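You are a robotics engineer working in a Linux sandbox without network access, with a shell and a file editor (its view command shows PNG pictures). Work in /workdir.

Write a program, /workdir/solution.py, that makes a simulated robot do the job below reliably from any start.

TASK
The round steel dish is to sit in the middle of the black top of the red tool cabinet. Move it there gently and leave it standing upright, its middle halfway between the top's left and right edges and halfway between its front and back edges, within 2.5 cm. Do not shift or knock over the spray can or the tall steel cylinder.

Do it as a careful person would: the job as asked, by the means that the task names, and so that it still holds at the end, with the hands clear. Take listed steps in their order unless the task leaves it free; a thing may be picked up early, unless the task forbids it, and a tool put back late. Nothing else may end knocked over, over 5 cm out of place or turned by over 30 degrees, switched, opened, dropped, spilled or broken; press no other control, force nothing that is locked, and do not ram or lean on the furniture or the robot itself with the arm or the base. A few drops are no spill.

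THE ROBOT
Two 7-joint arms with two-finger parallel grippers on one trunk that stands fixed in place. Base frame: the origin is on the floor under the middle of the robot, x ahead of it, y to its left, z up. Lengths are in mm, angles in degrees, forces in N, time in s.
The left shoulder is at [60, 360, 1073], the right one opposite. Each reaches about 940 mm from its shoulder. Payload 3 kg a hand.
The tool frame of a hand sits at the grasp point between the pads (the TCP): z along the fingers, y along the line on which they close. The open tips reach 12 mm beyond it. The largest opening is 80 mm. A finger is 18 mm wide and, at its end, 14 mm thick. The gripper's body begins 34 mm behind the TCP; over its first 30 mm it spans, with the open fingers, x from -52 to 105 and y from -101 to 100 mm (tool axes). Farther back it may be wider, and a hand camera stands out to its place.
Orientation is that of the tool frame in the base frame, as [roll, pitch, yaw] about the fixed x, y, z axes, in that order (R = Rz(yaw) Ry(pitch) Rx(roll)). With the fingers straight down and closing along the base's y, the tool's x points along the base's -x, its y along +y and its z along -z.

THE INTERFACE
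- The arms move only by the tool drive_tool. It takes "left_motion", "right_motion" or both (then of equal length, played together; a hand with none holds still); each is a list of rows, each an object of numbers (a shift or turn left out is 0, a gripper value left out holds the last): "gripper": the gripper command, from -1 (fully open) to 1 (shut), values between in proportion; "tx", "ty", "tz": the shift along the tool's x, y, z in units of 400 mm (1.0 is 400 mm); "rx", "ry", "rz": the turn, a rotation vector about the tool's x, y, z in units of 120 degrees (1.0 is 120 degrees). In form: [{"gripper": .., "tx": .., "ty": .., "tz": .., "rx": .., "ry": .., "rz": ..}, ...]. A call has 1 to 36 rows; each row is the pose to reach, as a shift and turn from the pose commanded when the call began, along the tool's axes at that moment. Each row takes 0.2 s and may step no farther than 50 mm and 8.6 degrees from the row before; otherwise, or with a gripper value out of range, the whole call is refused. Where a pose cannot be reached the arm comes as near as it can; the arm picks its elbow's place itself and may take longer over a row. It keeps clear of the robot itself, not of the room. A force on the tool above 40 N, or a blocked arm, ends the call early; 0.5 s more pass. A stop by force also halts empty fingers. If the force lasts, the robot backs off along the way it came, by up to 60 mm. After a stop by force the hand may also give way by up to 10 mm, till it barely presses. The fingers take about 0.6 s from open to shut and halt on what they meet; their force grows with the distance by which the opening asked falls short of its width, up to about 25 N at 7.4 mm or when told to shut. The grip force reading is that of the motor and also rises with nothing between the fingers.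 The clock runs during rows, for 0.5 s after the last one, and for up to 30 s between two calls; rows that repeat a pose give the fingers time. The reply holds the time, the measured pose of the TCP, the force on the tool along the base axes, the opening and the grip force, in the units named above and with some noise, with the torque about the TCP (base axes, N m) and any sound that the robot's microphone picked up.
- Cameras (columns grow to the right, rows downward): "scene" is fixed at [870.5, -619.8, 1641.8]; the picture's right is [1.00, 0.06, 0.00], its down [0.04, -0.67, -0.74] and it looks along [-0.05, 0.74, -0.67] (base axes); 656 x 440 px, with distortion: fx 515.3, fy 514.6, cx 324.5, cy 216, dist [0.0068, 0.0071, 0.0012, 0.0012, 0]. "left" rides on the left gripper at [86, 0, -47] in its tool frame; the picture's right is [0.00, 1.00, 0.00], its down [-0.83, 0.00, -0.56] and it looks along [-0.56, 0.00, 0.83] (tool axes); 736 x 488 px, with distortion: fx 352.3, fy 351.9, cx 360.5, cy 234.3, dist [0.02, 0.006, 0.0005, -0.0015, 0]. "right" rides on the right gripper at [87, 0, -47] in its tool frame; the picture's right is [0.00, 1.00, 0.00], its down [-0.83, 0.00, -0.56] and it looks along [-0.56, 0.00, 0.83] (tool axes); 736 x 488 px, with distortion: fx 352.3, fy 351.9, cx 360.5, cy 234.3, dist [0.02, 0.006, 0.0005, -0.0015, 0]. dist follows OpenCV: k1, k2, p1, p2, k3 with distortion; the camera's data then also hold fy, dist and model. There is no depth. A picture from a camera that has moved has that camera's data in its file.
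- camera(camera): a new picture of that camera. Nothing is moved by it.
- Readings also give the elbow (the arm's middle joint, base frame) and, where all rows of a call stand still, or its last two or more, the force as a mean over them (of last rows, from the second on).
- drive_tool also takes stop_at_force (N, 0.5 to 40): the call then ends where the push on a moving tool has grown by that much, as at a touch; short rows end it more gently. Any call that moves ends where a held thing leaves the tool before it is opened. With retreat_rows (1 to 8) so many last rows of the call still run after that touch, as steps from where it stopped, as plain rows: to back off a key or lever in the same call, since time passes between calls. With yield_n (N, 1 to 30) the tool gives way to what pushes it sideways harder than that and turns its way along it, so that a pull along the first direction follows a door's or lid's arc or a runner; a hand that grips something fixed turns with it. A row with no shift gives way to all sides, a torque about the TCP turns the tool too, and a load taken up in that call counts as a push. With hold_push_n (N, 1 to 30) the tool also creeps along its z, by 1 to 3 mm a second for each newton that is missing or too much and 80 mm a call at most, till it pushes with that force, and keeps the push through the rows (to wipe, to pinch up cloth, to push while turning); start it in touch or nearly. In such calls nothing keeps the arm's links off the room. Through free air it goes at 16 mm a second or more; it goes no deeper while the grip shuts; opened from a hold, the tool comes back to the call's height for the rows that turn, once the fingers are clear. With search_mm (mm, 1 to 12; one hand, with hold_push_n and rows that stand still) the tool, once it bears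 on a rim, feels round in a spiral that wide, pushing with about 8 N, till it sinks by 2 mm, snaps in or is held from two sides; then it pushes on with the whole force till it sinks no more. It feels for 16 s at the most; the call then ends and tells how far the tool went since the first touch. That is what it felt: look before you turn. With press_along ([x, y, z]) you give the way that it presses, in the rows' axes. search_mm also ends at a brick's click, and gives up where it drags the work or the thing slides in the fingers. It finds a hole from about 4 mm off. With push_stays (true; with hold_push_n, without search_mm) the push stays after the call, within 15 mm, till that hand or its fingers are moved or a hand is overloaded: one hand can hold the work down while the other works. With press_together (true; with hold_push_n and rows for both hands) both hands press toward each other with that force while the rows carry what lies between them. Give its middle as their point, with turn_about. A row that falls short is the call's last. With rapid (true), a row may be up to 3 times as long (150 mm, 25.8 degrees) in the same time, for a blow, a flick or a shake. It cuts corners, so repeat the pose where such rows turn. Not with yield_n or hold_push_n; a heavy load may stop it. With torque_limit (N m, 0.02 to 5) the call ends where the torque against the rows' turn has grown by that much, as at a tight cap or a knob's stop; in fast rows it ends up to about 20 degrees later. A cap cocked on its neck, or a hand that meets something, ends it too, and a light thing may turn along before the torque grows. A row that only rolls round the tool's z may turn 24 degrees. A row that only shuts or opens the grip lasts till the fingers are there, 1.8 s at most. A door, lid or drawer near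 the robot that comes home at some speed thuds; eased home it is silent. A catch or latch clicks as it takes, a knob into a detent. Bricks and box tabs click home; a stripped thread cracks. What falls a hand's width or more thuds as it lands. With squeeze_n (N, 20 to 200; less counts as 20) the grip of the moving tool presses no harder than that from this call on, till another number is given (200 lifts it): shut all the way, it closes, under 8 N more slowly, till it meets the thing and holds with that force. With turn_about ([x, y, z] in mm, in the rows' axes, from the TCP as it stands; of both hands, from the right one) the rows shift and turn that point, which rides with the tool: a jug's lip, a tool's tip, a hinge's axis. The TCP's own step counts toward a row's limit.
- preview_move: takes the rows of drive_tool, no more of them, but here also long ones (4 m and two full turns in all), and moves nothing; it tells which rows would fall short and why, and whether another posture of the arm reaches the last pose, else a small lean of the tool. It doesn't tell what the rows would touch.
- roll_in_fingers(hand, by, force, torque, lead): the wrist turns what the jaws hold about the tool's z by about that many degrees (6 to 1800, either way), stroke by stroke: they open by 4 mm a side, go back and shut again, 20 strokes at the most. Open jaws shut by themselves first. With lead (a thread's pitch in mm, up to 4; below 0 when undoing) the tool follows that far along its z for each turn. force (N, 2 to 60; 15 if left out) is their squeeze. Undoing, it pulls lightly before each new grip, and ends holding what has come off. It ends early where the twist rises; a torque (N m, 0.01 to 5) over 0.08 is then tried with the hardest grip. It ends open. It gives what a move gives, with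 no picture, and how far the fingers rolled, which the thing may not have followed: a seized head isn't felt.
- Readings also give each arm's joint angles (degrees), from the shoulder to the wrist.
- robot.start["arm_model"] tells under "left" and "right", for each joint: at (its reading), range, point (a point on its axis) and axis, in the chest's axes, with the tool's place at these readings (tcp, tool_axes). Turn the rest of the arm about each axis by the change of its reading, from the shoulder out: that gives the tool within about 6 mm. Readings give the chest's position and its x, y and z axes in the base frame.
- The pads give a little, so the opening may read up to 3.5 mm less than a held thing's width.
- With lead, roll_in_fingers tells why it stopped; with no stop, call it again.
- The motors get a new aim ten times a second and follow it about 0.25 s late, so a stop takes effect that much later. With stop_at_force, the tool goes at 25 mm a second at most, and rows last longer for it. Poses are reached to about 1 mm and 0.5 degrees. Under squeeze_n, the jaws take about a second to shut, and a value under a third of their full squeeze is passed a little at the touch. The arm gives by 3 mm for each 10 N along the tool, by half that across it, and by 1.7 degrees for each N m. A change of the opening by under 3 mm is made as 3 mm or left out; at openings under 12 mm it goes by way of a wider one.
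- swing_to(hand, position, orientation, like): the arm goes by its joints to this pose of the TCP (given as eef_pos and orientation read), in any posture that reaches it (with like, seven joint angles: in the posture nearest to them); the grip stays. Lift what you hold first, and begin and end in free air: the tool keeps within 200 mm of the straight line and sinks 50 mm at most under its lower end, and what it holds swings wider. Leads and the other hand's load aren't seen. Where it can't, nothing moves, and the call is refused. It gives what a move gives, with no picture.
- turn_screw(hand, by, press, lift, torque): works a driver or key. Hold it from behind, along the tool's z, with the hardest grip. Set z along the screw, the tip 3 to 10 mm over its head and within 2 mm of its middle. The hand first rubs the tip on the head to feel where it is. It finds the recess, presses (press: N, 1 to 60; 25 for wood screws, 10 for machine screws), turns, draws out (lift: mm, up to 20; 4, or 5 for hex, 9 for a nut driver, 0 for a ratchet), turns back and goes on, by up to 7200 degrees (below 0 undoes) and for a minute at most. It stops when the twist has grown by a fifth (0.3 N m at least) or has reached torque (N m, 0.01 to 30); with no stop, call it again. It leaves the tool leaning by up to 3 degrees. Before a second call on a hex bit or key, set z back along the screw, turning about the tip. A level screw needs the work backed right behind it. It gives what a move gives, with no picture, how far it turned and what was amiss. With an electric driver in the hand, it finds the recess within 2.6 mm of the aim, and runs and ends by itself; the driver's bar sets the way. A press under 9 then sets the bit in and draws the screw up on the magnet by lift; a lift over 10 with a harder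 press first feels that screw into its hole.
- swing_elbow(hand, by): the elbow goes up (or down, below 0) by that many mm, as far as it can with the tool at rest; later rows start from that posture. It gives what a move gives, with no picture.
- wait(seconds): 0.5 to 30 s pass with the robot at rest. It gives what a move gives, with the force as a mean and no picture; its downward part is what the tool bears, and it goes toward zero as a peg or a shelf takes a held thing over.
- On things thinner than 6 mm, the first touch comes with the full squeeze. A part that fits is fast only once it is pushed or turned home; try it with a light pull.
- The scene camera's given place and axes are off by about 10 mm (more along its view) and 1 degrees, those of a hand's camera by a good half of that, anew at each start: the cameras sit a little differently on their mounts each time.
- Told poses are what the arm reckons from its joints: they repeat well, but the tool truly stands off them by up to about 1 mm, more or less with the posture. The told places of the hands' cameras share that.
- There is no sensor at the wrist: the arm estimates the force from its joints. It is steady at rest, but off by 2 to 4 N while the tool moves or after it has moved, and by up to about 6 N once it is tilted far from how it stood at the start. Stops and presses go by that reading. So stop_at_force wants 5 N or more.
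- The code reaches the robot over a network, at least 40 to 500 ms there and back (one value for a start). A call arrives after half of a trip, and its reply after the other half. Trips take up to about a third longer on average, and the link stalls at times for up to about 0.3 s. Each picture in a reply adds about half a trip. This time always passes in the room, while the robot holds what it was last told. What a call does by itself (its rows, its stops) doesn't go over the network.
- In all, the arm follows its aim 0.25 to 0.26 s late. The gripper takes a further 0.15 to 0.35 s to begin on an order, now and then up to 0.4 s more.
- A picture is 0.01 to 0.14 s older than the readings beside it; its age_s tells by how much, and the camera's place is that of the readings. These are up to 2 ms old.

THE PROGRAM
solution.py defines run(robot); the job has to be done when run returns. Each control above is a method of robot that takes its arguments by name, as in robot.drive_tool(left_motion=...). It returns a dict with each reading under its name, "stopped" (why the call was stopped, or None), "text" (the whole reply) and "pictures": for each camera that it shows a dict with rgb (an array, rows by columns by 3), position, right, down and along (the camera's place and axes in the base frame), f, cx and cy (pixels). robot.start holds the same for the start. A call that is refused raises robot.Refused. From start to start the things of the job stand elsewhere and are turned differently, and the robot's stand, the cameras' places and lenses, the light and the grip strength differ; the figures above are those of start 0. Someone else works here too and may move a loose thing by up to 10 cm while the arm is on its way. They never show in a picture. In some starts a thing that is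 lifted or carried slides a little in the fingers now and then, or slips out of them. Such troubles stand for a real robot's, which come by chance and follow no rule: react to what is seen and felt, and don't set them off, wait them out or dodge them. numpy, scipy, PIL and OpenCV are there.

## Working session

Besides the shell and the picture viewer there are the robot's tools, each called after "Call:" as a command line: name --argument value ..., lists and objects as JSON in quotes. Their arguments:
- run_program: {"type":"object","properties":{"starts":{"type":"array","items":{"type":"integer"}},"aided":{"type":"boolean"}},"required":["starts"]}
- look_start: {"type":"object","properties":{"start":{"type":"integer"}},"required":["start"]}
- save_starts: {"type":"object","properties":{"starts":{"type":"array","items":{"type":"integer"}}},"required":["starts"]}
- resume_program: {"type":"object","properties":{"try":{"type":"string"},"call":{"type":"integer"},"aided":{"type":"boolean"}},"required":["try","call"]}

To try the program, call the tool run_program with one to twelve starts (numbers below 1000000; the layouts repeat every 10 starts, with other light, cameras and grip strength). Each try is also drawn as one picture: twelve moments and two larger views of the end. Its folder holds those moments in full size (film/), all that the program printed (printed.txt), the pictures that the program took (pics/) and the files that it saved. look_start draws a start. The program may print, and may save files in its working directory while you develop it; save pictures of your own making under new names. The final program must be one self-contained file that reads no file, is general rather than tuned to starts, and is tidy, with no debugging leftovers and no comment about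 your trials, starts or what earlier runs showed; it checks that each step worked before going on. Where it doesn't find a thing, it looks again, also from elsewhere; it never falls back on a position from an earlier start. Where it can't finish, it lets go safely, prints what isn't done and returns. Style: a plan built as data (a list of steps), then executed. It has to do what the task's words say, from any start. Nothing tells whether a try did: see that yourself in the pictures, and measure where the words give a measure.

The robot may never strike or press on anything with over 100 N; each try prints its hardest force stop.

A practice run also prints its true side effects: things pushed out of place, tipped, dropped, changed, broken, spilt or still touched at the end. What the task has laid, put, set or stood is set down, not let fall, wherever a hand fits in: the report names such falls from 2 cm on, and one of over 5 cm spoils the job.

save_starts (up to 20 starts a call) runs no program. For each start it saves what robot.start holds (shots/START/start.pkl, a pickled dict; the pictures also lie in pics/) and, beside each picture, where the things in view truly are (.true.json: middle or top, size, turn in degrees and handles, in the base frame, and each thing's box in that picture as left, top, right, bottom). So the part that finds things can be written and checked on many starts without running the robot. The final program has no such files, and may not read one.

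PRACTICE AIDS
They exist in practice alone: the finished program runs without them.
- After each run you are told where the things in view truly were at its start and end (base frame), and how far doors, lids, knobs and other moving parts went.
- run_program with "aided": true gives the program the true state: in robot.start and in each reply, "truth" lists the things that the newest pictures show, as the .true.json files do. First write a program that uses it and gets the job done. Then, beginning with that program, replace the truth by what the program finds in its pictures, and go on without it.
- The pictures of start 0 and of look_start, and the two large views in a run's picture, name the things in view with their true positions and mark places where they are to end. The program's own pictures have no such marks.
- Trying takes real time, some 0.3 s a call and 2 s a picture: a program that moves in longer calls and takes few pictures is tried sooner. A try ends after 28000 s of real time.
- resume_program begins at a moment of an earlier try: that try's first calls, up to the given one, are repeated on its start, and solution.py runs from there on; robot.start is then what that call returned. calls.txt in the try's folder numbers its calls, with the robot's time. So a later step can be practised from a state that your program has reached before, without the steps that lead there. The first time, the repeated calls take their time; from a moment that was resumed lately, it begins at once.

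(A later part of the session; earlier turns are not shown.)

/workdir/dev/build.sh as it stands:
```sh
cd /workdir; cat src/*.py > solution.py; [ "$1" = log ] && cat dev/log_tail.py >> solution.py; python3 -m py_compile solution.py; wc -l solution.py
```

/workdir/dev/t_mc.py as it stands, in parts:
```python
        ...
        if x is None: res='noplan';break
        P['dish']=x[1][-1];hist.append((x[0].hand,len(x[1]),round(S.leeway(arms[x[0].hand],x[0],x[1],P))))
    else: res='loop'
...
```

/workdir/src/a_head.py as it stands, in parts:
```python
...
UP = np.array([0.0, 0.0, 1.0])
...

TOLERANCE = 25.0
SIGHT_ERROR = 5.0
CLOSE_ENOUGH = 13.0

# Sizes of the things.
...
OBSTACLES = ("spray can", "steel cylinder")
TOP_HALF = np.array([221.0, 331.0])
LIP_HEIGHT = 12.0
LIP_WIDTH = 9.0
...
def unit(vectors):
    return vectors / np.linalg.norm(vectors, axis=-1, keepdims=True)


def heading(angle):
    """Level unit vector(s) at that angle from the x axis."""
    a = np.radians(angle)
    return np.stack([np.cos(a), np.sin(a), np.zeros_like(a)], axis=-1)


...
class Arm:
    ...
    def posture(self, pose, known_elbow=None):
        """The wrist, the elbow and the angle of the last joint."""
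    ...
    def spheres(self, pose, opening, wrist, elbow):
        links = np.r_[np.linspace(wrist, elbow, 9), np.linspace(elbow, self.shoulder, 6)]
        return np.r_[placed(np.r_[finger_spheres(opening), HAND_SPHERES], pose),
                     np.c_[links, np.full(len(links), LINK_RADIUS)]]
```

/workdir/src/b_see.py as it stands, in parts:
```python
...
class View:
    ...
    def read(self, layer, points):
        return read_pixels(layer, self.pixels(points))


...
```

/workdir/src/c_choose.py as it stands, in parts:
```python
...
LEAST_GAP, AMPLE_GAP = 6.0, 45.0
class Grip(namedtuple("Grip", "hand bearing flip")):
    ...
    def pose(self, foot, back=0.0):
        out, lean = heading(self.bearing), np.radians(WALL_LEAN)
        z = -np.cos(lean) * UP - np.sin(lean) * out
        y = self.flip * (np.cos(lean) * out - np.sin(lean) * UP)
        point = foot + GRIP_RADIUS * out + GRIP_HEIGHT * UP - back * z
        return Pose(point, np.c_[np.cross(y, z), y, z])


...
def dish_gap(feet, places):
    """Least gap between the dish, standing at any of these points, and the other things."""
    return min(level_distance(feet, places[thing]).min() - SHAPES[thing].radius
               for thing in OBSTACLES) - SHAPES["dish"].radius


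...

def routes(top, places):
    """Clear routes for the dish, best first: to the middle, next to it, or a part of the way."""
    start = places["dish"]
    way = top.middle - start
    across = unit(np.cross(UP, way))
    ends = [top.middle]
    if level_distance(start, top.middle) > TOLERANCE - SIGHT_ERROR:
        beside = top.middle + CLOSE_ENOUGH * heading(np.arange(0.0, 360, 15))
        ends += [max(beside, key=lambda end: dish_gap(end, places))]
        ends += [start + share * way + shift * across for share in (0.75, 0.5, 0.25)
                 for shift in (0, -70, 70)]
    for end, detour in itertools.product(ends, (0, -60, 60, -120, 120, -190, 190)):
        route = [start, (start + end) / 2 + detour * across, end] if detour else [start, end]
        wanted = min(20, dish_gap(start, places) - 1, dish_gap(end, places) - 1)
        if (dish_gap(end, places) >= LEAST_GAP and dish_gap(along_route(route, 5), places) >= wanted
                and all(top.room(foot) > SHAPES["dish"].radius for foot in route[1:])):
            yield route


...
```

```bash
cd /workdir && python3 - <<'EOF'
p='/workdir/src/c_choose.py';s=open(p).read()
old=s[s.index("def routes(top, places):"):s.index("    for end, detour in")]
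new='''def routes(top, places):
    """Clear routes for the dish, best first: to the middle, next to it, or a part of the way."""
    start = places["dish"]
    way = top.middle - start
    across = unit(np.cross(UP, way))
    beside = max(top.middle + CLOSE_ENOUGH * heading(np.arange(0.0, 360, 15)),
                 key=lambda end: dish_gap(end, places))
    ends = [top.middle]
    if np.linalg.norm(way) > SURELY_WITHIN and dish_gap(beside, places) >= LEAST_GAP:
        ends += [beside] + [start + share * way + shift * across
                            for share in (0.75, 0.5, 0.25) for shift in (0, -70, 70)]
'''
s=s.replace(old,new);open(p,'w').write(s)
p='/workdir/src/a_head.py';s=open(p).read()
s=s.replace('''TOLERANCE = 25.0
SIGHT_ERROR = 5.0
CLOSE_ENOUGH = 13.0
''','''# Distances of the dish from the top's middle, as seen.
SURELY_WITHIN = 20.0  # the 25 mm of the task, less the error of sight
CLOSE_ENOUGH = 13.0  # farther off than this, the dish is moved once more
''')
s=s.replace('''TOP_HALF = np.array([221.0, 331.0])
''','''TOP_HALF = np.array([221.0, 331.0])  # half of the top's depth and width, inside its lip
''')
open(p,'w').write(s)
p='/workdir/src/d_do.py';s=open(p).read()
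s=s.replace('TOLERANCE - SIGHT_ERROR','SURELY_WITHIN');open(p,'w').write(s)
p='/workdir/dev/t_mc.py';s=open(p).read()
s=s.replace("        P['dish']=x[1][-1];","""        g=x[0];sp=np.concatenate([arms[g.hand].spheres(q,36,*arms[g.hand].posture(q)[:2]) for f in x[1] for b in (0,S.HOVER) for q in [g.pose(f,b)]])
        EX.append([(sp[:,0]+sp[:,3]).max()-top.middle[0],(sp[sp[:,0]>500][:,1]-sp[sp[:,0]>500][:,3]).min()])
        P['dish']=x[1][-1];""").replace("worst=0","worst=0;EX=[]")+"print(np.sort(np.array(EX)[:,0])[-8:].round(),np.sort(np.array(EX)[:,1])[:8].round())\n"
open(p,'w').write(s)
EOF
time python3 -m dev.t_mc 1 700; bash dev/build.sh log
```

```text
noplan spray can [800. 200. 960.] [[-55.0, -133.0], [61.0, 52.0], [-127.0, 173.0]] [] midgap -27
ok1 steel cylinder [800. 200. 960.] [[20.0, -212.0], [143.0, -201.0], [-116.0, 119.0]] [('left', 2, 7)] midgap 68
noplan spray can [800. 150. 960.] [[-84.0, -213.0], [69.0, 68.0], [61.0, 252.0]] [] midgap -11
noplan spray can [800. 200. 960.] [[-59.0, -146.0], [92.0, -21.0], [-155.0, 206.0]] [] midgap -13
noplan steel cylinder [850. 150. 960.] [[-31.0, -177.0], [142.0, 65.0], [-164.0, 53.0]] [('right', 2, 37), ('right', 2, 24), ('right', 2, 7)] midgap 48
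noplan spray can [800. 150. 960.] [[-140.0, -134.0], [75.0, -47.0], [60.0, 234.0]] [] midgap -20
ok2 dish [850. 200. 960.] [[-94.0, 116.0], [111.0, -259.0], [-189.0, 184.0]] [('left', 2, 35), ('left', 2, 52)] midgap 166
ok2 steel cylinder [850. 200. 960.] [[-19.0, -139.0], [105.0, -182.0], [-97.0, 85.0]] [('left', 2, 31), ('left', 2, 9)] midgap 31
noplan spray can [850. 100. 960.] [[-70.0, 35.0], [90.0, -21.0], [-55.0, 187.0]] [] midgap -15
ok1 dish [850. 150. 960.] [[2.0, -261.0], [146.0, -215.0], [-119.0, 183.0]] [('left', 2, 12)] midgap 121
ok1 steel cylinder [800. 200. 960.] [[-21.0, -121.0], [185.0, -148.0], [-124.0, 68.0]] [('left', 2, 9)] midgap 43
ok2 dish [850. 150. 960.] [[46.0, -250.0], [184.0, -143.0], [6.0, 186.0]] [('right', 2, 20), ('left', 2, 109)] midgap 88
noplan spray can [800. 150. 960.] [[-51.0, -127.0], [94.0, 11.0], [10.0, 307.0]] [] midgap -13
ok1 steel cylinder [850. 150. 960.] [[-125.0, -246.0], [129.0, -225.0], [-95.0, 105.0]] [('left', 2, 8)] midgap 44
Counter({'ok1': 689, 'noplan': 7, 'ok2': 3, 'ok0': 1}) 1.0663609504699707
[ 75.  76.  80.  84.  84.  86.  91. 116.] [-349. -340. -328. -320. -317. -315. -314. -312.]
758 solution.py
real	1m30.002s
user	1m30.049s
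sys	0m0.088s
```

Call:
run_program --starts '[10,11,12,13,14,15,16,17,18,19,20,21]' --aided true

```text
start 10: the program ran to its end; ended at 59 s after 32 calls; force stops 0; side effects: none; picture: runs/006_start10/film.png
truly, at the start (base frame, mm): steel parts dish middle [826.0, -40.0, 981.0], turned 82.0 degrees; tool cabinet top top [850.0, 100.0, 960.0], turned -90.0 degrees; penetrating oil can middle [1009.0, 33.0, 1041.0], turned -103.0 degrees; bush drift middle [780.0, 299.0, 1017.0], turned 24.0 degrees; press ram middle [800.0, -570.0, 1133.0], slid to -0.0 (shut 0.0, open 45.0); lid middle [1009.0, 33.0, 1113.0], turned -103.0 degrees
truly, at the end (base frame, mm): steel parts dish middle [850.0, 106.0, 981.0], turned 88.0 degrees; tool cabinet top top [850.0, 100.0, 960.0], turned -90.0 degrees; penetrating oil can middle [1009.0, 33.0, 1041.0], turned -103.0 degrees; bush drift middle [780.0, 299.0, 1017.0], turned 24.0 degrees
truly, parts that move: press ram slides from 0 (shut) to 45 (open) mm: -0 at the start, -0 to -0 on the way, -0 at the end; top tool cabinet drawer slides from 0 (shut) to 375 (open) mm: 0 at the start, 0 to 0 on the way, 0 at the end; second tool cabinet drawer slides from 0 (shut) to 375 (open) mm: 0 at the start, 0 to 0 on the way, 0 at the end; third tool cabinet drawer slides from 0 (shut) to 375 (open) mm: 0 at the start, 0 to 0 on the way, 0 at the end; fourth tool cabinet drawer slides from 0 (shut) to 375 (open) mm: 0 at the start, 0 to 0 on the way, 0 at the end
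# stand back and look 2.7 top ([848.7, 103.2, 956.5], 0.4) [[826.0, -35.0], [1007.0, 38.0], [777.0, 305.0]]
# go above the dish 13.8 l [696.4, 19.2, 1184.2] F [0.0, 0.7, -2.2] T [-0.01, -0.22, -0.22] w 80.1 0.1  []
#    Grip(hand='left', bearing=np.float64(157.23969846159935), flip=1) [19.0, 18.3, 11.6, 83.9, -7.1, 58.5, 99.2]
# check the scene from above 13.8 top ([849.5, 101.7, 957.5], -0.02) [[827.0, -36.0], [1007.0, 34.0], [780.0, 306.0]]
# ready the fingers 19.0 l [696.3, 19.3, 1184.4] F [0.1, 0.8, -2.1] T [-0.02, -0.21, -0.22] w 36.1 0.0  []
# come near the rim 21.7 l [743.0, -1.9, 1049.5] F [0.7, -0.4, -0.4] T [0.11, -0.08, 0.02] w 36.1 0.0  []
# check the scene from near 21.7 top ([849.5, 101.7, 957.6], -0.03) [[827.0, -36.0], [1009.0, 34.0], [778.0, 306.0]]
# straddle the wall 29.6 l [765.4, -9.9, 989.0] F [0.9, 0.4, 0.8] T [0.02, -0.02, 0.02] w 36.1 0.2  []
# check the route 29.6 top ([849.5, 101.7, 957.6], -0.03) [[827.0, -36.0], [1009.0, 34.0], [778.0, 306.0]]
# pinch the wall 33.6 l [765.0, -10.4, 988.9] F [-0.6, -1.7, -0.3] T [0.07, -0.13, -0.13] w 3.9 20.3  []
#      truth [-160.1, -0.1, -113.0] [([828.0, -34.0, 981.0], 1)]
# lift the dish 36.6 l [764.8, -9.1, 1010.7] F [0.4, -2.1, -4.0] T [0.36, 0.06, -0.12] w 3.9 19.7  []
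#      truth [-160.1, 0.1, -112.5] [([829.0, -32.0, 1002.0], 0)]
# carry the dish 41.0 l [785.9, 129.6, 1010.6] F [0.1, -1.6, -3.8] T [0.18, 0.04, -0.1] w 3.9 19.7  []
#      truth [-160.0, 0.0, -112.5] [([850.0, 106.0, 1002.0], 1)]
# set the dish down 44.7 l [785.7, 129.6, 988.9] F [1.7, -0.6, 0.0] T [0.07, 0.11, 0.01] w 3.9 18.9  []
#      truth [-159.9, 0.2, -112.5] [([850.0, 106.0, 981.0], 0)]
# let go 48.3 l [785.9, 129.5, 987.6] F [0.2, -0.7, -1.1] T [0.09, -0.11, 0.02] w 35.8 0.1  []
#      truth [-159.9, 0.2, -112.5] [([850.0, 106.0, 981.0], 0)]
# withdraw 52.6 l [718.7, 156.8, 1184.7] F [0.2, -0.6, -0.4] T [0.09, -0.06, -0.03] w 35.8 0.0  []
# stand back and look 57.1 top ([849.5, 101.8, 957.3], -0.01) [[849.0, 110.0], [1007.0, 34.0], [779.0, 304.0]]
Done: the dish stands 8 mm from the middle of the top.

start 11: the program ran to its end; ended at 84 s after 49 calls; force stops 0; side effects: none; picture: runs/006_start11/film.png
truly, at the start (base frame, mm): steel parts dish middle [757.0, 5.0, 981.0], turned -112.0 degrees; tool cabinet top top [800.0, 150.0, 960.0], turned -90.0 degrees; penetrating oil can middle [915.0, -128.0, 1041.0], turned -97.0 degrees; bush drift middle [687.0, 313.0, 1017.0], turned -39.0 degrees; top tool cabinet drawer middle [701.0, 150.0, 872.0], slid to 0.0 (shut 0.0, open 375.0); lid middle [915.0, -128.0, 1113.0], turned -97.0 degrees
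truly, at the end (base frame, mm): steel parts dish middle [801.0, 150.0, 981.0], turned -112.0 degrees; tool cabinet top top [800.0, 150.0, 960.0], turned -90.0 degrees; penetrating oil can middle [915.0, -128.0, 1041.0], turned -97.0 degrees; bush drift middle [687.0, 313.0, 1017.0], turned -39.0 degrees
truly, parts that move: top tool cabinet drawer slides from 0 (shut) to 375 (open) mm: 0 at the start, 0 to 0 on the way, 0 at the end; second tool cabinet drawer slides from 0 (shut) to 375 (open) mm: 0 at the start, 0 to 0 on the way, 0 at the end; third tool cabinet drawer slides from 0 (shut) to 375 (open) mm: 0 at the start, 0 to 0 on the way, 0 at the end; press ram slides from 0 (shut) to 45 (open) mm: -0 at the start, -0 to -0 on the way, -0 at the end; slotted anvil turns from 0 (shut) to 360 (open) degrees: 0 at the start, 0 to 0 on the way, 0 at the end; fourth tool cabinet drawer slides from 0 (shut) to 375 (open) mm: 0 at the start, 0 to 0 on the way, 0 at the end
56 mm from where it was
# check the scene from near 19.9 top ([801.3, 148.8, 958.9], -0.25) [[744.0, -49.0], [912.0, -128.0], [690.0, 313.0]]
# let go 24.9 r [682.0, -41.8, 1052.1] F [-0.5, -0.1, 2.1] T [-0.18, -0.03, 0.14] w 36.1 0.0  []
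#      truth [-159.8, 0.2, -58.8] [([744.0, -50.0, 981.0], 0)]
# withdraw 29.0 r [619.7, -80.0, 1249.1] F [0.6, 1.3, -2.2] T [-0.17, -0.09, -0.16] w 36.1 0.2  []
# stand back and look 32.6 top ([801.3, 149.0, 958.3], -0.15) [[747.0, -51.0], [913.0, -129.0], [690.0, 313.0]]
# go above the dish 39.9 r [624.9, -119.9, 1186.7] F [-0.2, 0.0, 1.5] T [-0.31, -0.11, 0.01] w 36.1 0.0  []
#    Grip(hand='right', bearing=np.float64(-150.1899825389291), flip=1) [23.3, -2.1, -0.9, 110.1, 3.1, 52.5, -98.8]
# check the scene from above 39.9 top ([801.6, 148.9, 958.4], -0.13) [[745.0, -49.0], [913.0, -127.0], [690.0, 313.0]]
# ready the fingers 45.0 r [624.9, -120.1, 1186.8] F [0.0, -0.1, 1.5] T [-0.3, -0.09, 0.04] w 36.1 0.1  []
# come near the rim 47.7 r [667.8, -94.0, 1049.9] F [-0.1, -0.4, 0.7] T [-0.24, -0.14, 0.07] w 36.1 0.0  []
# check the scene from near 47.7 top ([801.8, 148.8, 958.4], -0.14) [[745.0, -49.0], [913.0, -127.0], [690.0, 313.0]]
# straddle the wall 55.6 r [685.7, -82.9, 989.5] F [0.8, 1.8, 2.1] T [-0.45, 0.16, 0.06] w 36.1 0.2  []
# check the route 55.6 top ([801.8, 148.8, 958.4], -0.14) [[745.0, -49.0], [913.0, -127.0], [690.0, 313.0]]
# pinch the wall 59.6 r [685.6, -83.1, 989.3] F [0.9, 1.1, 2.2] T [-0.48, 0.26, 0.14] w 2.8 34.7  []
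#      truth [-160.1, 0.1, -60.1] [([744.0, -49.0, 982.0], 1)]
# lift the dish 62.4 r [686.5, -82.8, 1012.0] F [-0.3, 1.9, -4.8] T [-0.45, -0.14, -0.36] w 2.8 34.7  []
#      truth [-159.8, 0.0, -60.1] [([744.0, -49.0, 1005.0], 1)]
# carry the dish 67.9 r [742.4, 115.3, 1010.7] F [-1.9, 0.0, -2.7] T [-0.16, -0.23, -0.07] w 2.8 35.0  []
#      truth [-159.8, 0.0, -60.1] [([800.0, 149.0, 1004.0], 1)]
# set the dish down 71.5 r [742.3, 115.0, 989.1] F [-0.8, 0.8, 0.8] T [-0.25, -0.01, 0.04] w 2.8 34.9  []
#      truth [-159.7, 0.1, -60.2] [([800.0, 149.0, 982.0], 1)]
# let go 74.7 r [742.8, 115.1, 987.9] F [-0.9, 1.5, -1.7] T [-0.31, -0.24, -0.07] w 36.3 0.0  []
#      truth [-160.0, -0.2, -60.2] [([801.0, 150.0, 981.0], 0)]
# withdraw 78.7 r [681.0, 80.2, 1185.0] F [-1.0, 2.7, -1.5] T [-0.39, -0.33, -0.37] w 36.3 0.0  []
# stand back and look 82.4 top ([801.7, 149.0, 958.4], -0.08) [[804.0, 151.0], [913.0, -129.0], [690.0, 313.0]]
Done: the dish stands 3 mm from the middle of the top.

start 12: the program ran to its end; ended at 44 s after 32 calls; force stops 0; side effects: none; picture: runs/006_start12/film.png
truly, at the start (base frame, mm): steel parts dish middle [783.0, -14.0, 981.0], turned -1.0 degrees; tool cabinet top top [800.0, 150.0, 960.0], turned -90.0 degrees; penetrating oil can middle [945.0, 82.0, 1041.0], turned -21.0 degrees; bush drift middle [790.0, 448.0, 1017.0], turned 60.0 degrees; top tool cabinet drawer middle [701.0, 150.0, 872.0], slid to 0.0 (shut 0.0, open 375.0); press ram middle [750.0, -520.0, 1133.0], slid to -0.0 (shut 0.0, open 45.0)
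truly, at the end (base frame, mm): steel parts dish middle [798.0, 144.0, 981.0], turned -6.0 degrees; tool cabinet top top [800.0, 150.0, 960.0], turned -90.0 degrees; penetrating oil can middle [945.0, 82.0, 1041.0], turned -21.0 degrees; bush drift middle [790.0, 448.0, 1017.0], turned 60.0 degrees
truly, parts that move: top tool cabinet drawer slides from 0 (shut) to 375 (open) mm: 0 at the start, 0 to 0 on the way, 0 at the end; press ram slides from 0 (shut) to 45 (open) mm: -0 at the start, -0 to -0 on the way, -0 at the end; second tool cabinet drawer slides from 0 (shut) to 375 (open) mm: 0 at the start, 0 to 0 on the way, 0 at the end; third tool cabinet drawer slides from 0 (shut) to 375 (open) mm: 0 at the start, 0 to 0 on the way, 0 at the end; fourth tool cabinet drawer slides from 0 (shut) to 375 (open) mm: 0 at the start, 0 to 0 on the way, 0 at the end
# stand back and look 2.6 top ([798.5, 148.6, 960.8], 0.02) [[783.0, -15.0], [943.0, 81.0], [788.0, 451.0]]
# go above the dish 9.0 l [652.8, 35.7, 1189.8] F [-3.0, -2.1, -0.2] T [0.26, -0.3, 0.06] w 79.9 0.1  []
#    Grip(hand='left', bearing=np.float64(158.11753178470738), flip=-1) [19.2, 9.0, 10.8, 95.8, -5.0, 55.5, -80.1]
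# check the scene from above 9.0 top ([799.3, 150.0, 961.1], 0.1) [[782.0, -14.0], [945.0, 82.0], [789.0, 452.0]]
# ready the fingers 12.4 l [653.8, 35.7, 1189.8] F [-3.2, -2.5, -0.3] T [0.32, -0.35, 0.06] w 36.0 0.1  []
# come near the rim 14.7 l [698.0, 19.8, 1053.8] F [-3.0, -3.1, -0.8] T [0.3, -0.37, 0.01] w 36.0 0.0  []
# check the scene from near 14.7 top ([799.2, 150.0, 960.8], 0.1) [[782.0, -14.0], [945.0, 82.0], [789.0, 452.0]]
# straddle the wall 21.4 l [718.1, 11.3, 991.4] F [-1.4, -2.5, -1.0] T [0.23, -0.07, 0.03] w 36.0 0.0  []
# check the route 21.4 top ([799.2, 150.0, 960.8], 0.1) [[782.0, -14.0], [945.0, 82.0], [789.0, 452.0]]
# pinch the wall 24.3 l [718.0, 11.4, 991.9] F [-1.2, -1.9, 0.1] T [0.21, -0.06, 0.08] w 3.4 30.6  []
#      truth [160.1, 0.0, 68.3] [([780.0, -18.0, 982.0], 1)]
# lift the dish 26.4 l [718.0, 11.5, 1012.6] F [-1.3, -1.4, -2.6] T [0.3, 0.14, -0.15] w 3.4 30.9  []
#      truth [160.1, -0.1, 67.8] [([780.0, -19.0, 1002.0], 1)]
# carry the dish 30.2 l [735.8, 173.5, 1013.6] F [0.0, -2.0, -3.7] T [0.3, 0.13, -0.02] w 3.4 31.1  []
#      truth [159.8, -0.3, 68.2] [([798.0, 144.0, 1003.0], 1)]
# set the dish down 33.4 l [735.7, 174.1, 991.7] F [-2.7, -2.4, -2.9] T [0.42, 0.01, -0.14] w 3.4 31.5 stopped in row 11 (left hand): the force on the tool changed by as muc []
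#      truth [159.5, -0.1, 68.2] [([798.0, 144.0, 982.0], 1)]
# let go 36.6 l [735.8, 174.0, 992.2] F [-1.5, -2.3, -0.6] T [0.33, 0.01, -0.02] w 36.0 0.1  []
#      truth [159.7, 0.0, 68.2] [([798.0, 144.0, 981.0], 0)]
# withdraw 39.9 l [667.8, 200.3, 1189.0] F [-2.5, -2.5, -0.8] T [0.23, -0.1, 0.02] w 36.0 0.0  []
# stand back and look 44.0 top ([799.5, 149.9, 960.2], 0.05) [[798.0, 146.0], [944.0, 82.0], [789.0, 452.0]]
Done: the dish stands 4 mm from the middle of the top.

start 13: the program ran to its end; ended at 48 s after 33 calls; force stops 0; side effects: none; picture: runs/006_start13/film.png
truly, at the start (base frame, mm): steel parts dish middle [658.0, -28.0, 981.0], turned 147.0 degrees; tool cabinet top top [800.0, 200.0, 960.0], turned -90.0 degrees; penetrating oil can middle [982.0, 59.0, 1041.0], turned -66.0 degrees; bush drift middle [877.0, 451.0, 1017.0], turned 135.0 degrees; press ram middle [750.0, -470.0, 1133.0], slid to -0.0 (shut 0.0, open 45.0); top tool cabinet drawer middle [701.0, 200.0, 872.0], slid to 0.0 (shut 0.0, open 375.0)
truly, at the end (base frame, mm): steel parts dish middle [800.0, 197.0, 981.0], turned 145.0 degrees; tool cabinet top top [800.0, 200.0, 960.0], turned -90.0 degrees; penetrating oil can middle [982.0, 59.0, 1041.0], turned -66.0 degrees; bush drift middle [877.0, 451.0, 1017.0], turned 135.0 degrees
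truly, parts that move: press ram slides from 0 (shut) to 45 (open) mm: -0 at the start, -0 to -0 on the way, -0 at the end; top tool cabinet drawer slides from 0 (shut) to 375 (open) mm: 0 at the start, 0 to 0 on the way, 0 at the end; sun gear bush slides from 0 (shut) to 15 (open) mm: 0 at the start, 0 to 0 on the way, 0 at the end; second tool cabinet drawer slides from 0 (shut) to 375 (open) mm: 0 at the start, 0 to 0 on the way, 0 at the end; third tool cabinet drawer slides from 0 (shut) to 375 (open) mm: 0 at the start, 0 to 0 on the way, 0 at the end; fourth tool cabinet drawer slides from 0 (shut) to 375 (open) mm: 0 at the start, 0 to 0 on the way, 0 at the end
# stand back and look 2.5 top ([798.9, 200.5, 964.1], 0.12) [[657.0, -28.0], [981.0, 61.0], [876.0, 453.0]]
# go above the dish 12.0 l [528.0, 25.1, 1193.6] F [-0.2, 1.1, -0.5] T [-0.06, -0.24, -0.1] w 80.0 0.0  []
#    Grip(hand='left', bearing=np.float64(157.74009309714015), flip=1) [2.2, -10.7, 32.4, 116.8, 1.4, 52.4, 102.3]
# check the scene from above 12.0 top ([799.4, 199.1, 957.2], 0.01) [[659.0, -29.0], [979.0, 57.0], [877.0, 451.0]]
# ready the fingers 15.5 l [528.1, 25.3, 1193.5] F [0.7, 0.3, 0.7] T [0.0, -0.13, -0.12] w 35.9 0.1  []
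# come near the rim 17.9 l [576.4, 4.9, 1049.0] F [-0.4, 1.0, 1.4] T [0.02, -0.24, 0.06] w 35.9 0.0  []
# check the scene from near 17.9 top ([799.7, 199.3, 956.8], -0.02) [[660.0, -29.0], [980.0, 55.0], [878.0, 451.0]]
# straddle the wall 24.7 l [594.6, -1.6, 994.8] F [1.0, 0.5, -1.0] T [0.04, -0.15, -0.16] w 35.9 0.0  []
# check the route 24.7 top ([799.7, 199.3, 956.8], -0.02) [[660.0, -29.0], [980.0, 55.0], [878.0, 451.0]]
# pinch the wall 27.4 l [594.6, -1.4, 994.5] F [0.1, 1.6, 0.0] T [0.01, 0.0, -0.15] w 2.7 22.0  []
#      truth [-160.3, -0.4, -112.2] [([658.0, -30.0, 981.0], 1)]
# lift the dish 29.6 l [596.4, -2.6, 1016.8] F [0.7, 2.1, -2.8] T [0.01, 0.12, -0.12] w 2.7 22.2  []
#      truth [-159.6, 0.0, -112.3] [([660.0, -31.0, 1005.0], 1)]
# carry the dish 35.5 l [736.6, 225.9, 1017.5] F [-1.1, 0.4, -3.5] T [0.01, -0.15, -0.11] w 2.7 22.0  []
#      truth [-159.9, 0.0, -112.3] [([800.0, 197.0, 1005.0], 1)]
# set the dish down 38.3 l [736.3, 225.9, 994.2] F [-0.4, 0.6, -0.6] T [-0.07, 0.02, 0.04] w 2.7 21.9  []
#      truth [-160.0, -0.1, -112.3] [([800.0, 197.0, 982.0], 1)]
# let go 40.8 l [736.4, 225.9, 993.0] F [-0.9, 1.4, 0.4] T [-0.15, -0.11, 0.0] w 35.7 0.1  []
#      truth [-160.2, 0.1, -112.3] [([800.0, 197.0, 981.0], 0)]
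# withdraw 44.1 l [670.3, 252.4, 1190.7] F [-0.6, 1.3, -0.2] T [-0.14, -0.16, -0.14] w 35.7 0.0  []
# stand back and look 47.6 top ([799.9, 199.3, 955.6], 0.0) [[802.0, 197.0], [980.0, 57.0], [878.0, 451.0]]
Done: the dish stands 3 mm from the middle of the top.

start 14: the program ran to its end; ended at 46 s after 32 calls; force stops 0; side effects: none; picture: runs/006_start14/film.png
truly, at the start (base frame, mm): steel parts dish middle [663.0, 31.0, 981.0], turned 162.0 degrees; tool cabinet top top [800.0, 100.0, 960.0], turned -90.0 degrees; penetrating oil can middle [946.0, -112.0, 1041.0], turned -34.0 degrees; bush drift middle [733.0, 302.0, 1017.0], turned 158.0 degrees
truly, at the end (base frame, mm): steel parts dish middle [798.0, 101.0, 981.0], turned 160.0 degrees; tool cabinet top top [800.0, 100.0, 960.0], turned -90.0 degrees; penetrating oil can middle [946.0, -112.0, 1041.0], turned -34.0 degrees; bush drift middle [733.0, 302.0, 1017.0], turned 158.0 degrees
truly, parts that move: top tool cabinet drawer slides from 0 (shut) to 375 (open) mm: 0 at the start, 0 to 0 on the way, 0 at the end; second tool cabinet drawer slides from 0 (shut) to 375 (open) mm: 0 at the start, 0 to 0 on the way, 0 at the end; third tool cabinet drawer slides from 0 (shut) to 375 (open) mm: 0 at the start, 0 to 0 on the way, 0 at the end; fourth tool cabinet drawer slides from 0 (shut) to 375 (open) mm: 0 at the start, 0 to 0 on the way, 0 at the end
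# stand back and look 2.5 top ([799.0, 99.0, 961.3], 0.06) [[661.0, 29.0], [943.0, -111.0], [731.0, 303.0]]
# go above the dish 10.6 r [543.4, -46.3, 1190.3] F [-0.4, 0.5, 1.2] T [0.09, 0.04, -0.02] w 80.0 0.1  []
#    Grip(hand='right', bearing=np.float64(-147.68190625799463), flip=1) [30.9, -9.1, 2.0, 117.6, 0.1, 51.2, -89.3]
# check the scene from above 10.6 top ([800.8, 98.5, 957.1], 0.04) [[665.0, 30.0], [943.0, -109.0], [735.0, 300.0]]
# ready the fingers 14.0 r [543.4, -46.4, 1190.3] F [-0.4, 0.5, 1.0] T [0.1, 0.05, -0.03] w 35.9 0.0  []
# come near the rim 16.5 r [588.3, -18.3, 1049.4] F [-1.2, -1.4, 0.6] T [0.24, -0.1, -0.02] w 35.9 0.0  []
# check the scene from near 16.5 top ([800.7, 98.2, 957.5], -0.03) [[665.0, 28.0], [943.0, -110.0], [735.0, 300.0]]
# straddle the wall 22.9 r [607.5, -7.9, 988.0] F [-0.5, -0.5, 1.0] T [0.2, -0.16, 0.03] w 35.9 0.2  []
# check the route 22.9 top ([800.7, 98.2, 957.5], -0.03) [[665.0, 28.0], [943.0, -110.0], [735.0, 300.0]]
# pinch the wall 26.4 r [607.2, -7.6, 988.2] F [-1.6, 0.0, 0.5] T [0.07, -0.16, 0.07] w 4.6 41.9  []
#      truth [-159.9, -0.1, -57.9] [([664.0, 29.0, 982.0], 1)]
# lift the dish 28.6 r [607.4, -8.4, 1010.2] F [0.5, 0.5, -4.2] T [0.02, 0.21, -0.11] w 4.6 42.5  []
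#      truth [-160.2, 0.0, -57.8] [([665.0, 28.0, 1003.0], 1)]
# carry the dish 32.3 r [741.6, 62.7, 1010.0] F [-0.2, -0.7, -1.9] T [-0.05, 0.23, 0.07] w 4.6 41.9  []
#      truth [-159.8, -0.1, -57.3] [([798.0, 100.0, 1003.0], 1)]
# set the dish down 35.3 r [741.0, 63.3, 987.9] F [0.3, 0.2, 1.1] T [-0.15, 0.11, 0.11] w 4.6 41.4  []
#      truth [-159.6, -0.2, -57.3] [([798.0, 100.0, 982.0], 1)]
# let go 38.0 r [741.0, 63.2, 986.0] F [0.3, -0.7, 0.8] T [0.08, 0.06, 0.11] w 35.7 0.0  []
#      truth [-160.0, 0.0, -57.3] [([798.0, 101.0, 981.0], 0)]
# withdraw 41.4 r [680.4, 24.0, 1184.0] F [-0.9, -0.6, -1.1] T [0.21, -0.17, -0.09] w 35.7 0.1  []
# stand back and look 45.0 top ([800.5, 98.3, 958.2], -0.08) [[799.0, 98.0], [944.0, -112.0], [733.0, 300.0]]
Done: the dish stands 2 mm from the middle of the top.

start 15: the program ran to its end; ended at 69 s after 49 calls; force stops 0; side effects: none; picture: runs/006_start15/film.png
truly, at the start (base frame, mm): steel parts dish middle [722.0, 8.0, 981.0], turned -165.0 degrees; tool cabinet top top [850.0, 150.0, 960.0], turned -90.0 degrees; penetrating oil can middle [967.0, -28.0, 1041.0], turned -160.0 degrees; bush drift middle [674.0, 320.0, 1017.0], turned 54.0 degrees; press ram middle [800.0, -520.0, 1133.0], slid to -0.0 (shut 0.0, open 45.0); lid middle [967.0, -28.0, 1113.0], turned -160.0 degrees
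truly, at the end (base frame, mm): steel parts dish middle [850.0, 155.0, 981.0], turned -161.0 degrees; tool cabinet top top [850.0, 150.0, 960.0], turned -90.0 degrees; penetrating oil can middle [967.0, -28.0, 1041.0], turned -160.0 degrees; bush drift middle [674.0, 320.0, 1017.0], turned 54.0 degrees
truly, parts that move: press ram slides from 0 (shut) to 45 (open) mm: -0 at the start, -0 to -0 on the way, -0 at the end; top tool cabinet drawer slides from 0 (shut) to 375 (open) mm: 0 at the start, 0 to 0 on the way, 0 at the end; second tool cabinet drawer slides from 0 (shut) to 375 (open) mm: 0 at the start, 0 to 0 on the way, 0 at the end; third tool cabinet drawer slides from 0 (shut) to 375 (open) mm: 0 at the start, 0 to 0 on the way, 0 at the end; fourth tool cabinet drawer slides from 0 (shut) to 375 (open) mm: 0 at the start, 0 to 0 on the way, 0 at the end
Could not check the scene from near: the dish stands 56 mm from where it was
# check the scene from near 15.7 top ([847.5, 151.7, 958.7], 0.3) [[768.0, 37.0], [964.0, -28.0], [669.0, 323.0]]
# let go 19.0 l [636.5, 41.9, 1050.5] F [2.7, 0.5, -2.3] T [-0.05, 0.28, 0.0] w 36.1 0.0  []
#      truth [159.9, -0.2, 68.5] [([771.0, 36.0, 981.0], 0)]
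# withdraw 22.4 l [568.9, 67.9, 1248.2] F [0.4, 0.6, -1.3] T [-0.06, -0.03, -0.18] w 36.1 0.1  []
# stand back and look 26.6 top ([847.9, 151.1, 959.2], 0.16) [[770.0, 37.0], [964.0, -27.0], [671.0, 323.0]]
# go above the dish 33.1 l [639.4, 83.6, 1187.7] F [1.7, 1.1, -1.0] T [-0.11, 0.23, -0.15] w 36.1 0.2  []
#    Grip(hand='left', bearing=np.float64(160.44122571903847), flip=-1) [17.2, 2.7, 8.9, 104.3, -3.4, 53.1, -81.8]
# check the scene from above 33.1 top ([847.9, 150.8, 958.9], 0.13) [[768.0, 37.0], [964.0, -27.0], [671.0, 324.0]]
# ready the fingers 36.8 l [639.6, 83.8, 1187.9] F [1.7, 1.1, -1.0] T [-0.11, 0.24, -0.16] w 36.1 0.1  []
# come near the rim 39.2 l [683.5, 67.1, 1050.4] F [1.0, 0.4, -3.0] T [-0.09, 0.1, -0.01] w 36.1 0.0  []
# check the scene from near 39.2 top ([848.4, 150.5, 959.2], 0.1) [[769.0, 36.0], [963.0, -29.0], [670.0, 322.0]]
# straddle the wall 46.5 l [703.7, 58.8, 990.6] F [2.7, 1.6, -0.4] T [-0.14, 0.21, -0.15] w 36.1 0.0  []
# check the route 46.5 top ([848.4, 150.5, 959.2], 0.1) [[769.0, 36.0], [965.0, -29.0], [670.0, 322.0]]
# pinch the wall 49.3 l [704.1, 58.7, 991.5] F [1.4, -0.9, -1.5] T [0.06, -0.16, -0.18] w 2.8 24.3  []
#      truth [160.2, -0.6, 70.0] [([770.0, 40.0, 982.0], 1)]
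# lift the dish 51.4 l [704.4, 59.4, 1011.9] F [0.9, -0.4, -5.0] T [0.01, 0.23, -0.2] w 2.8 24.7  []
#      truth [160.1, 0.7, 70.6] [([770.0, 41.0, 1002.0], 2)]
# carry the dish 55.0 l [783.7, 173.9, 1012.5] F [0.1, 0.5, -4.2] T [0.02, 0.1, -0.1] w 2.8 25.4  []
#      truth [159.9, -0.3, 70.5] [([850.0, 156.0, 1003.0], 1)]
# set the dish down 57.9 l [784.2, 173.8, 991.3] F [1.0, -1.4, -0.2] T [0.23, 0.32, 0.09] w 2.8 24.7  []
#      truth [159.5, -0.5, 70.4] [([850.0, 156.0, 982.0], 1)]
# let go 61.1 l [784.3, 173.9, 991.7] F [1.2, -0.3, -3.0] T [0.09, 0.22, 0.01] w 35.6 0.1  []
#      truth [159.9, -0.5, 70.4] [([850.0, 155.0, 981.0], 0)]
# withdraw 64.4 l [715.8, 197.7, 1186.4] F [-1.5, 0.0, -3.9] T [-0.11, -0.16, -0.22] w 35.6 0.1  []
# stand back and look 68.6 top ([848.5, 150.2, 959.3], 0.1) [[848.0, 156.0], [965.0, -28.0], [672.0, 322.0]]
Done: the dish stands 6 mm from the middle of the top.

start 16: the program ran to its end; ended at 78 s after 49 calls; force stops 0; side effects: none; picture: runs/006_start16/film.png
truly, at the start (base frame, mm): steel parts dish middle [721.0, 177.0, 981.0], turned 92.0 degrees; tool cabinet top top [800.0, 150.0, 960.0], turned -90.0 degrees; penetrating oil can middle [931.0, 205.0, 1041.0], turned 178.0 degrees; bush drift middle [656.0, 374.0, 1017.0], turned -177.0 degrees; lid middle [931.0, 205.0, 1113.0], turned 178.0 degrees; top tool cabinet drawer middle [701.0, 150.0, 872.0], slid to 0.0 (shut 0.0, open 375.0)
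truly, at the end (base frame, mm): steel parts dish middle [800.0, 151.0, 981.0], turned 98.0 degrees; tool cabinet top top [800.0, 150.0, 960.0], turned -90.0 degrees; penetrating oil can middle [931.0, 205.0, 1041.0], turned 178.0 degrees; bush drift middle [656.0, 374.0, 1017.0], turned -177.0 degrees
truly, parts that move: top tool cabinet drawer slides from 0 (shut) to 375 (open) mm: 0 at the start, 0 to 0 on the way, 0 at the end; second tool cabinet drawer slides from 0 (shut) to 375 (open) mm: 0 at the start, 0 to 0 on the way, 0 at the end; third tool cabinet drawer slides from 0 (shut) to 375 (open) mm: 0 at the start, 0 to 0 on the way, 0 at the end; press ram slides from 0 (shut) to 45 (open) mm: -0 at the start, -0 to -0 on the way, -0 at the end; fourth tool cabinet drawer slides from 0 (shut) to 375 (open) mm: 0 at the start, 0 to 0 on the way, 0 at the end
he dish stands 52 mm from where it was
# check the scene from near 19.2 top ([799.8, 151.2, 957.4], -0.02) [[738.0, 131.0], [930.0, 203.0], [656.0, 379.0]]
# let go 23.4 l [634.7, 205.8, 1049.5] F [1.3, -1.4, -1.1] T [-0.09, 0.16, 0.04] w 36.0 0.2  []
#      truth [-159.9, 0.1, -105.8] [([737.0, 127.0, 981.0], 0)]
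# withdraw 27.1 l [565.9, 225.8, 1246.3] F [1.7, -1.7, -1.0] T [-0.01, 0.22, 0.07] w 36.0 0.1  []
# stand back and look 31.5 top ([799.8, 150.9, 957.5], -0.03) [[736.0, 129.0], [930.0, 205.0], [656.0, 377.0]]
# go above the dish 39.8 l [601.6, 171.5, 1186.1] F [-1.3, -1.8, 1.0] T [-0.03, -0.02, 0.03] w 36.0 0.0  []
#    Grip(hand='left', bearing=np.float64(162.71152348789693), flip=1) [-0.7, -9.8, 18.9, 118.2, 3.2, 51.3, 89.5]
# check the scene from above 39.8 top ([799.9, 151.1, 957.3], -0.02) [[738.0, 131.0], [930.0, 205.0], [656.0, 381.0]]
# ready the fingers 44.1 l [601.5, 171.2, 1186.1] F [-0.9, -1.7, 1.3] T [-0.04, 0.07, 0.02] w 36.0 0.1  []
# come near the rim 46.7 l [652.0, 157.2, 1049.3] F [-0.6, -1.6, 0.0] T [-0.06, -0.03, 0.16] w 36.0 0.0  []
# check the scene from near 46.7 top ([799.6, 151.3, 957.4], -0.0) [[738.0, 131.0], [930.0, 205.0], [656.0, 381.0]]
# straddle the wall 53.8 l [672.5, 152.0, 988.5] F [0.5, -2.2, 2.2] T [0.1, 0.19, 0.1] w 36.0 0.0  []
# check the route 53.8 top ([799.6, 151.3, 957.4], -0.0) [[738.0, 131.0], [930.0, 205.0], [656.0, 381.0]]
# pinch the wall 57.0 l [672.4, 151.7, 989.2] F [0.8, -3.6, 2.9] T [0.11, 0.11, -0.06] w 2.6 43.9  []
#      truth [-159.9, 0.1, -107.2] [([737.0, 133.0, 983.0], 2)]
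# lift the dish 59.5 l [672.7, 152.0, 1010.0] F [0.0, -0.6, -3.5] T [-0.17, 0.19, 0.06] w 2.6 44.1  []
#      truth [-160.4, -0.1, -107.0] [([738.0, 133.0, 1002.0], 2)]
# carry the dish 62.0 l [735.0, 171.0, 1010.1] F [-2.5, -3.2, -2.8] T [0.12, -0.06, 0.04] w 2.6 43.7  []
#      truth [-159.6, -0.1, -107.1] [([800.0, 152.0, 1004.0], 3)]
# set the dish down 65.3 l [734.8, 170.5, 988.8] F [0.7, -1.7, 1.5] T [0.06, 0.28, -0.01] w 2.6 43.7  []
#      truth [-159.2, 0.1, -107.2] [([800.0, 151.0, 983.0], 3)]
# let go 69.2 l [734.8, 170.6, 989.3] F [0.0, -2.4, -0.6] T [0.02, 0.16, 0.07] w 36.3 0.2  []
#      truth [-159.3, -0.1, -107.2] [([800.0, 151.0, 981.0], 0)]
# withdraw 72.8 l [664.7, 192.7, 1183.8] F [1.4, -2.6, -2.4] T [0.11, 0.08, 0.06] w 36.3 0.0  []
# stand back and look 77.2 top ([799.4, 150.7, 959.1], 0.02) [[799.0, 153.0], [929.0, 205.0], [655.0, 377.0]]
Done: the dish stands 2 mm from the middle of the top.

start 17: the program ran to its end; ended at 48 s after 32 calls; force stops 0; side effects: none; picture: runs/006_start17/film.png
truly, at the start (base frame, mm): steel parts dish middle [769.0, -11.0, 981.0], turned 65.0 degrees; tool cabinet top top [850.0, 200.0, 960.0], turned -90.0 degrees; penetrating oil can middle [929.0, -28.0, 1041.0], turned -44.0 degrees; bush drift middle [868.0, 372.0, 1017.0], turned -57.0 degrees; press ram middle [800.0, -470.0, 1133.0], slid to -0.0 (shut 0.0, open 45.0); lid middle [929.0, -28.0, 1113.0], turned -44.0 degrees
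truly, at the end (base frame, mm): steel parts dish middle [852.0, 203.0, 981.0], turned 70.0 degrees; tool cabinet top top [850.0, 200.0, 960.0], turned -90.0 degrees; penetrating oil can middle [929.0, -28.0, 1041.0], turned -44.0 degrees; bush drift middle [868.0, 372.0, 1017.0], turned -57.0 degrees
truly, parts that move: press ram slides from 0 (shut) to 45 (open) mm: -0 at the start, -0 to -0 on the way, -0 at the end; top tool cabinet drawer slides from 0 (shut) to 375 (open) mm: 0 at the start, 0 to 0 on the way, 0 at the end; second tool cabinet drawer slides from 0 (shut) to 375 (open) mm: 0 at the start, 0 to 0 on the way, 0 at the end; third tool cabinet drawer slides from 0 (shut) to 375 (open) mm: 0 at the start, 0 to 0 on the way, 0 at the end; fourth tool cabinet drawer slides from 0 (shut) to 375 (open) mm: 0 at the start, 0 to 0 on the way, 0 at the end
# stand back and look 2.6 top ([850.4, 199.6, 955.6], 0.03) [[771.0, -12.0], [929.0, -26.0], [870.0, 374.0]]
# go above the dish 11.3 l [638.8, 34.6, 1184.2] F [0.3, 1.0, -0.1] T [-0.12, 0.05, 0.05] w 80.0 0.1  []
#    Grip(hand='left', bearing=np.float64(160.4578969796492), flip=1) [15.9, 7.2, 15.1, 99.1, -7.2, 54.6, 104.0]
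# check the scene from above 11.3 top ([849.9, 198.6, 958.0], 0.0) [[772.0, -11.0], [928.0, -29.0], [870.0, 373.0]]
# ready the fingers 14.8 l [638.9, 35.0, 1184.2] F [0.5, 1.1, 0.3] T [-0.14, 0.08, 0.05] w 36.0 0.1  []
# come near the rim 17.2 l [686.8, 18.1, 1049.8] F [-0.9, 0.5, 1.6] T [0.06, 0.08, -0.03] w 36.0 0.1  []
# check the scene from near 17.2 top ([849.9, 198.6, 957.9], 0.0) [[772.0, -11.0], [928.0, -29.0], [870.0, 371.0]]
# straddle the wall 24.3 l [708.5, 11.2, 988.9] F [0.9, -0.1, -1.4] T [-0.11, -0.1, -0.05] w 36.0 0.0  []
# check the route 24.3 top ([849.9, 198.6, 957.9], 0.0) [[772.0, -11.0], [928.0, -29.0], [870.0, 371.0]]
# pinch the wall 27.1 l [708.0, 11.0, 988.9] F [-0.3, -2.7, -2.1] T [0.12, -0.04, -0.08] w 2.8 21.1  []
#      truth [-160.4, -0.1, -109.3] [([773.0, -7.0, 982.0], 2)]
# lift the dish 29.3 l [707.8, 12.1, 1010.8] F [-1.0, 0.0, -4.0] T [0.13, 0.01, 0.05] w 2.8 21.1  []
#      truth [-160.1, -0.1, -109.3] [([772.0, -6.0, 1004.0], 2)]
# carry the dish 34.5 l [786.3, 221.6, 1011.3] F [-0.4, -0.5, -3.8] T [0.17, 0.25, 0.11] w 2.8 21.5  []
#      truth [-159.6, 0.3, -109.6] [([851.0, 203.0, 1005.0], 1)]
# set the dish down 37.5 l [786.6, 221.6, 988.2] F [1.1, 1.4, -1.0] T [-0.03, 0.45, 0.1] w 2.8 20.7  []
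#      truth [-159.5, 0.4, -109.5] [([851.0, 203.0, 982.0], 2)]
# let go 39.9 l [786.7, 221.5, 987.8] F [1.1, 1.0, -0.2] T [-0.03, 0.23, 0.02] w 36.2 0.1  []
#      truth [-159.6, 0.0, -109.6] [([852.0, 203.0, 981.0], 0)]
# withdraw 43.3 l [717.3, 246.1, 1184.2] F [0.8, 1.0, -1.0] T [0.02, 0.17, -0.04] w 36.2 0.0  []
# stand back and look 47.3 top ([850.5, 199.4, 957.4], -0.01) [[852.0, 201.0], [928.0, -29.0], [870.0, 373.0]]
Done: the dish stands 3 mm from the middle of the top.

start 18: the program ran to its end; ended at 48 s after 32 calls; force stops 0; side effects: none; picture: runs/006_start18/film.png
truly, at the start (base frame, mm): steel parts dish middle [816.0, 40.0, 981.0], turned -39.0 degrees; tool cabinet top top [850.0, 200.0, 960.0], turned -90.0 degrees; penetrating oil can middle [1036.0, 164.0, 1041.0], turned 47.0 degrees; bush drift middle [731.0, 366.0, 1017.0], turned 21.0 degrees; top tool cabinet drawer middle [751.0, 200.0, 872.0], slid to 0.0 (shut 0.0, open 375.0); press ram middle [800.0, -470.0, 1133.0], slid to -0.0 (shut 0.0, open 45.0)
truly, at the end (base frame, mm): steel parts dish middle [849.0, 204.0, 981.0], turned -35.0 degrees; tool cabinet top top [850.0, 200.0, 960.0], turned -90.0 degrees; penetrating oil can middle [1036.0, 164.0, 1041.0], turned 47.0 degrees; bush drift middle [731.0, 366.0, 1017.0], turned 21.0 degrees
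truly, parts that move: top tool cabinet drawer slides from 0 (shut) to 375 (open) mm: 0 at the start, 0 to 0 on the way, 0 at the end; press ram slides from 0 (shut) to 45 (open) mm: -0 at the start, -0 to -0 on the way, -0 at the end; second tool cabinet drawer slides from 0 (shut) to 375 (open) mm: 0 at the start, 0 to 0 on the way, 0 at the end; third tool cabinet drawer slides from 0 (shut) to 375 (open) mm: 0 at the start, 0 to 0 on the way, 0 at the end; fourth tool cabinet drawer slides from 0 (shut) to 375 (open) mm: 0 at the start, 0 to 0 on the way, 0 at the end
# stand back and look 2.5 top ([848.4, 201.8, 960.6], 0.13) [[815.0, 42.0], [1034.0, 166.0], [730.0, 370.0]]
# go above the dish 11.4 l [680.6, 83.6, 1188.1] F [-0.6, -0.8, 0.5] T [0.14, 0.11, -0.04] w 80.0 0.2  []
#    Grip(hand='left', bearing=np.float64(162.8394305810864), flip=1) [11.6, 10.0, 14.1, 94.9, -5.9, 55.9, 100.1]
# check the scene from above 11.4 top ([850.4, 198.7, 958.8], -0.0) [[818.0, 41.0], [1034.0, 161.0], [732.0, 367.0]]
# ready the fingers 15.8 l [680.6, 83.8, 1187.9] F [-0.6, -0.6, 1.0] T [0.12, 0.1, -0.06] w 36.0 0.0  []
# come near the rim 18.3 l [732.3, 67.3, 1051.5] F [-2.8, -1.6, 0.7] T [0.24, 0.02, -0.11] w 36.0 0.1  []
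# check the scene from near 18.3 top ([850.7, 198.9, 957.9], 0.06) [[817.0, 41.0], [1035.0, 161.0], [731.0, 365.0]]
# straddle the wall 25.3 l [751.8, 60.9, 988.2] F [-1.8, -0.2, 1.0] T [0.14, -0.11, -0.01] w 36.0 0.1  []
# check the route 25.3 top ([850.7, 198.9, 957.9], 0.06) [[817.0, 41.0], [1035.0, 161.0], [731.0, 365.0]]
# pinch the wall 28.2 l [751.7, 60.6, 988.3] F [-1.6, -1.6, 1.3] T [0.18, -0.19, -0.08] w 4.0 30.1  []
#      truth [-160.0, 0.2, -107.1] [([817.0, 43.0, 982.0], 1)]
# lift the dish 30.4 l [752.1, 61.2, 1010.1] F [-1.6, -1.7, -3.2] T [0.22, 0.0, -0.09] w 4.0 30.0  []
#      truth [-160.2, 0.0, -107.0] [([818.0, 44.0, 1003.0], 1)]
# carry the dish 34.5 l [783.3, 221.6, 1009.6] F [-0.2, -1.1, -2.4] T [0.26, 0.19, -0.23] w 4.0 30.2  []
#      truth [-159.9, -0.3, -107.1] [([849.0, 205.0, 1003.0], 1)]
# set the dish down 38.0 l [783.5, 221.8, 988.6] F [-1.6, 0.0, -0.1] T [0.2, 0.12, -0.16] w 4.0 30.0 stopped in row 11 (left hand): the force on the tool changed by as muc []
#      truth [-159.8, -0.2, -107.1] [([849.0, 205.0, 982.0], 1)]
# let go 40.4 l [783.7, 221.9, 988.7] F [-1.6, 0.8, 1.2] T [0.03, -0.01, -0.18] w 35.8 0.0  []
#      truth [-159.8, -0.1, -107.1] [([849.0, 204.0, 981.0], 0)]
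# withdraw 43.9 l [715.2, 244.1, 1185.1] F [-0.8, -1.3, 0.6] T [0.29, -0.1, -0.07] w 35.8 0.1  []
# stand back and look 47.7 top ([850.9, 198.9, 958.2], 0.05) [[851.0, 205.0], [1035.0, 161.0], [733.0, 367.0]]
Done: the dish stands 6 mm from the middle of the top.

start 19: the program ran to its end; ended at 66 s after 49 calls; force stops 0; side effects: none; picture: runs/006_start19/film.png
truly, at the start (base frame, mm): steel parts dish middle [807.0, -46.0, 981.0], turned -72.0 degrees; tool cabinet top top [800.0, 150.0, 960.0], turned -90.0 degrees; penetrating oil can middle [978.0, -8.0, 1041.0], turned -104.0 degrees; bush drift middle [604.0, 366.0, 1017.0], turned -62.0 degrees; press ram middle [750.0, -520.0, 1133.0], slid to -0.0 (shut 0.0, open 45.0); slotted anvil middle [752.0, -520.0, 941.0], turned to 0.0 degrees (shut 0.0, open 360.0); lid middle [978.0, -8.0, 1113.0], turned -104.0 degrees; top tool cabinet drawer middle [701.0, 150.0, 872.0], slid to 0.0 (shut 0.0, open 375.0)
truly, at the end (base frame, mm): steel parts dish middle [800.0, 151.0, 981.0], turned -63.0 degrees; tool cabinet top top [800.0, 150.0, 960.0], turned -90.0 degrees; penetrating oil can middle [978.0, -8.0, 1041.0], turned -104.0 degrees; bush drift middle [604.0, 366.0, 1017.0], turned -62.0 degrees
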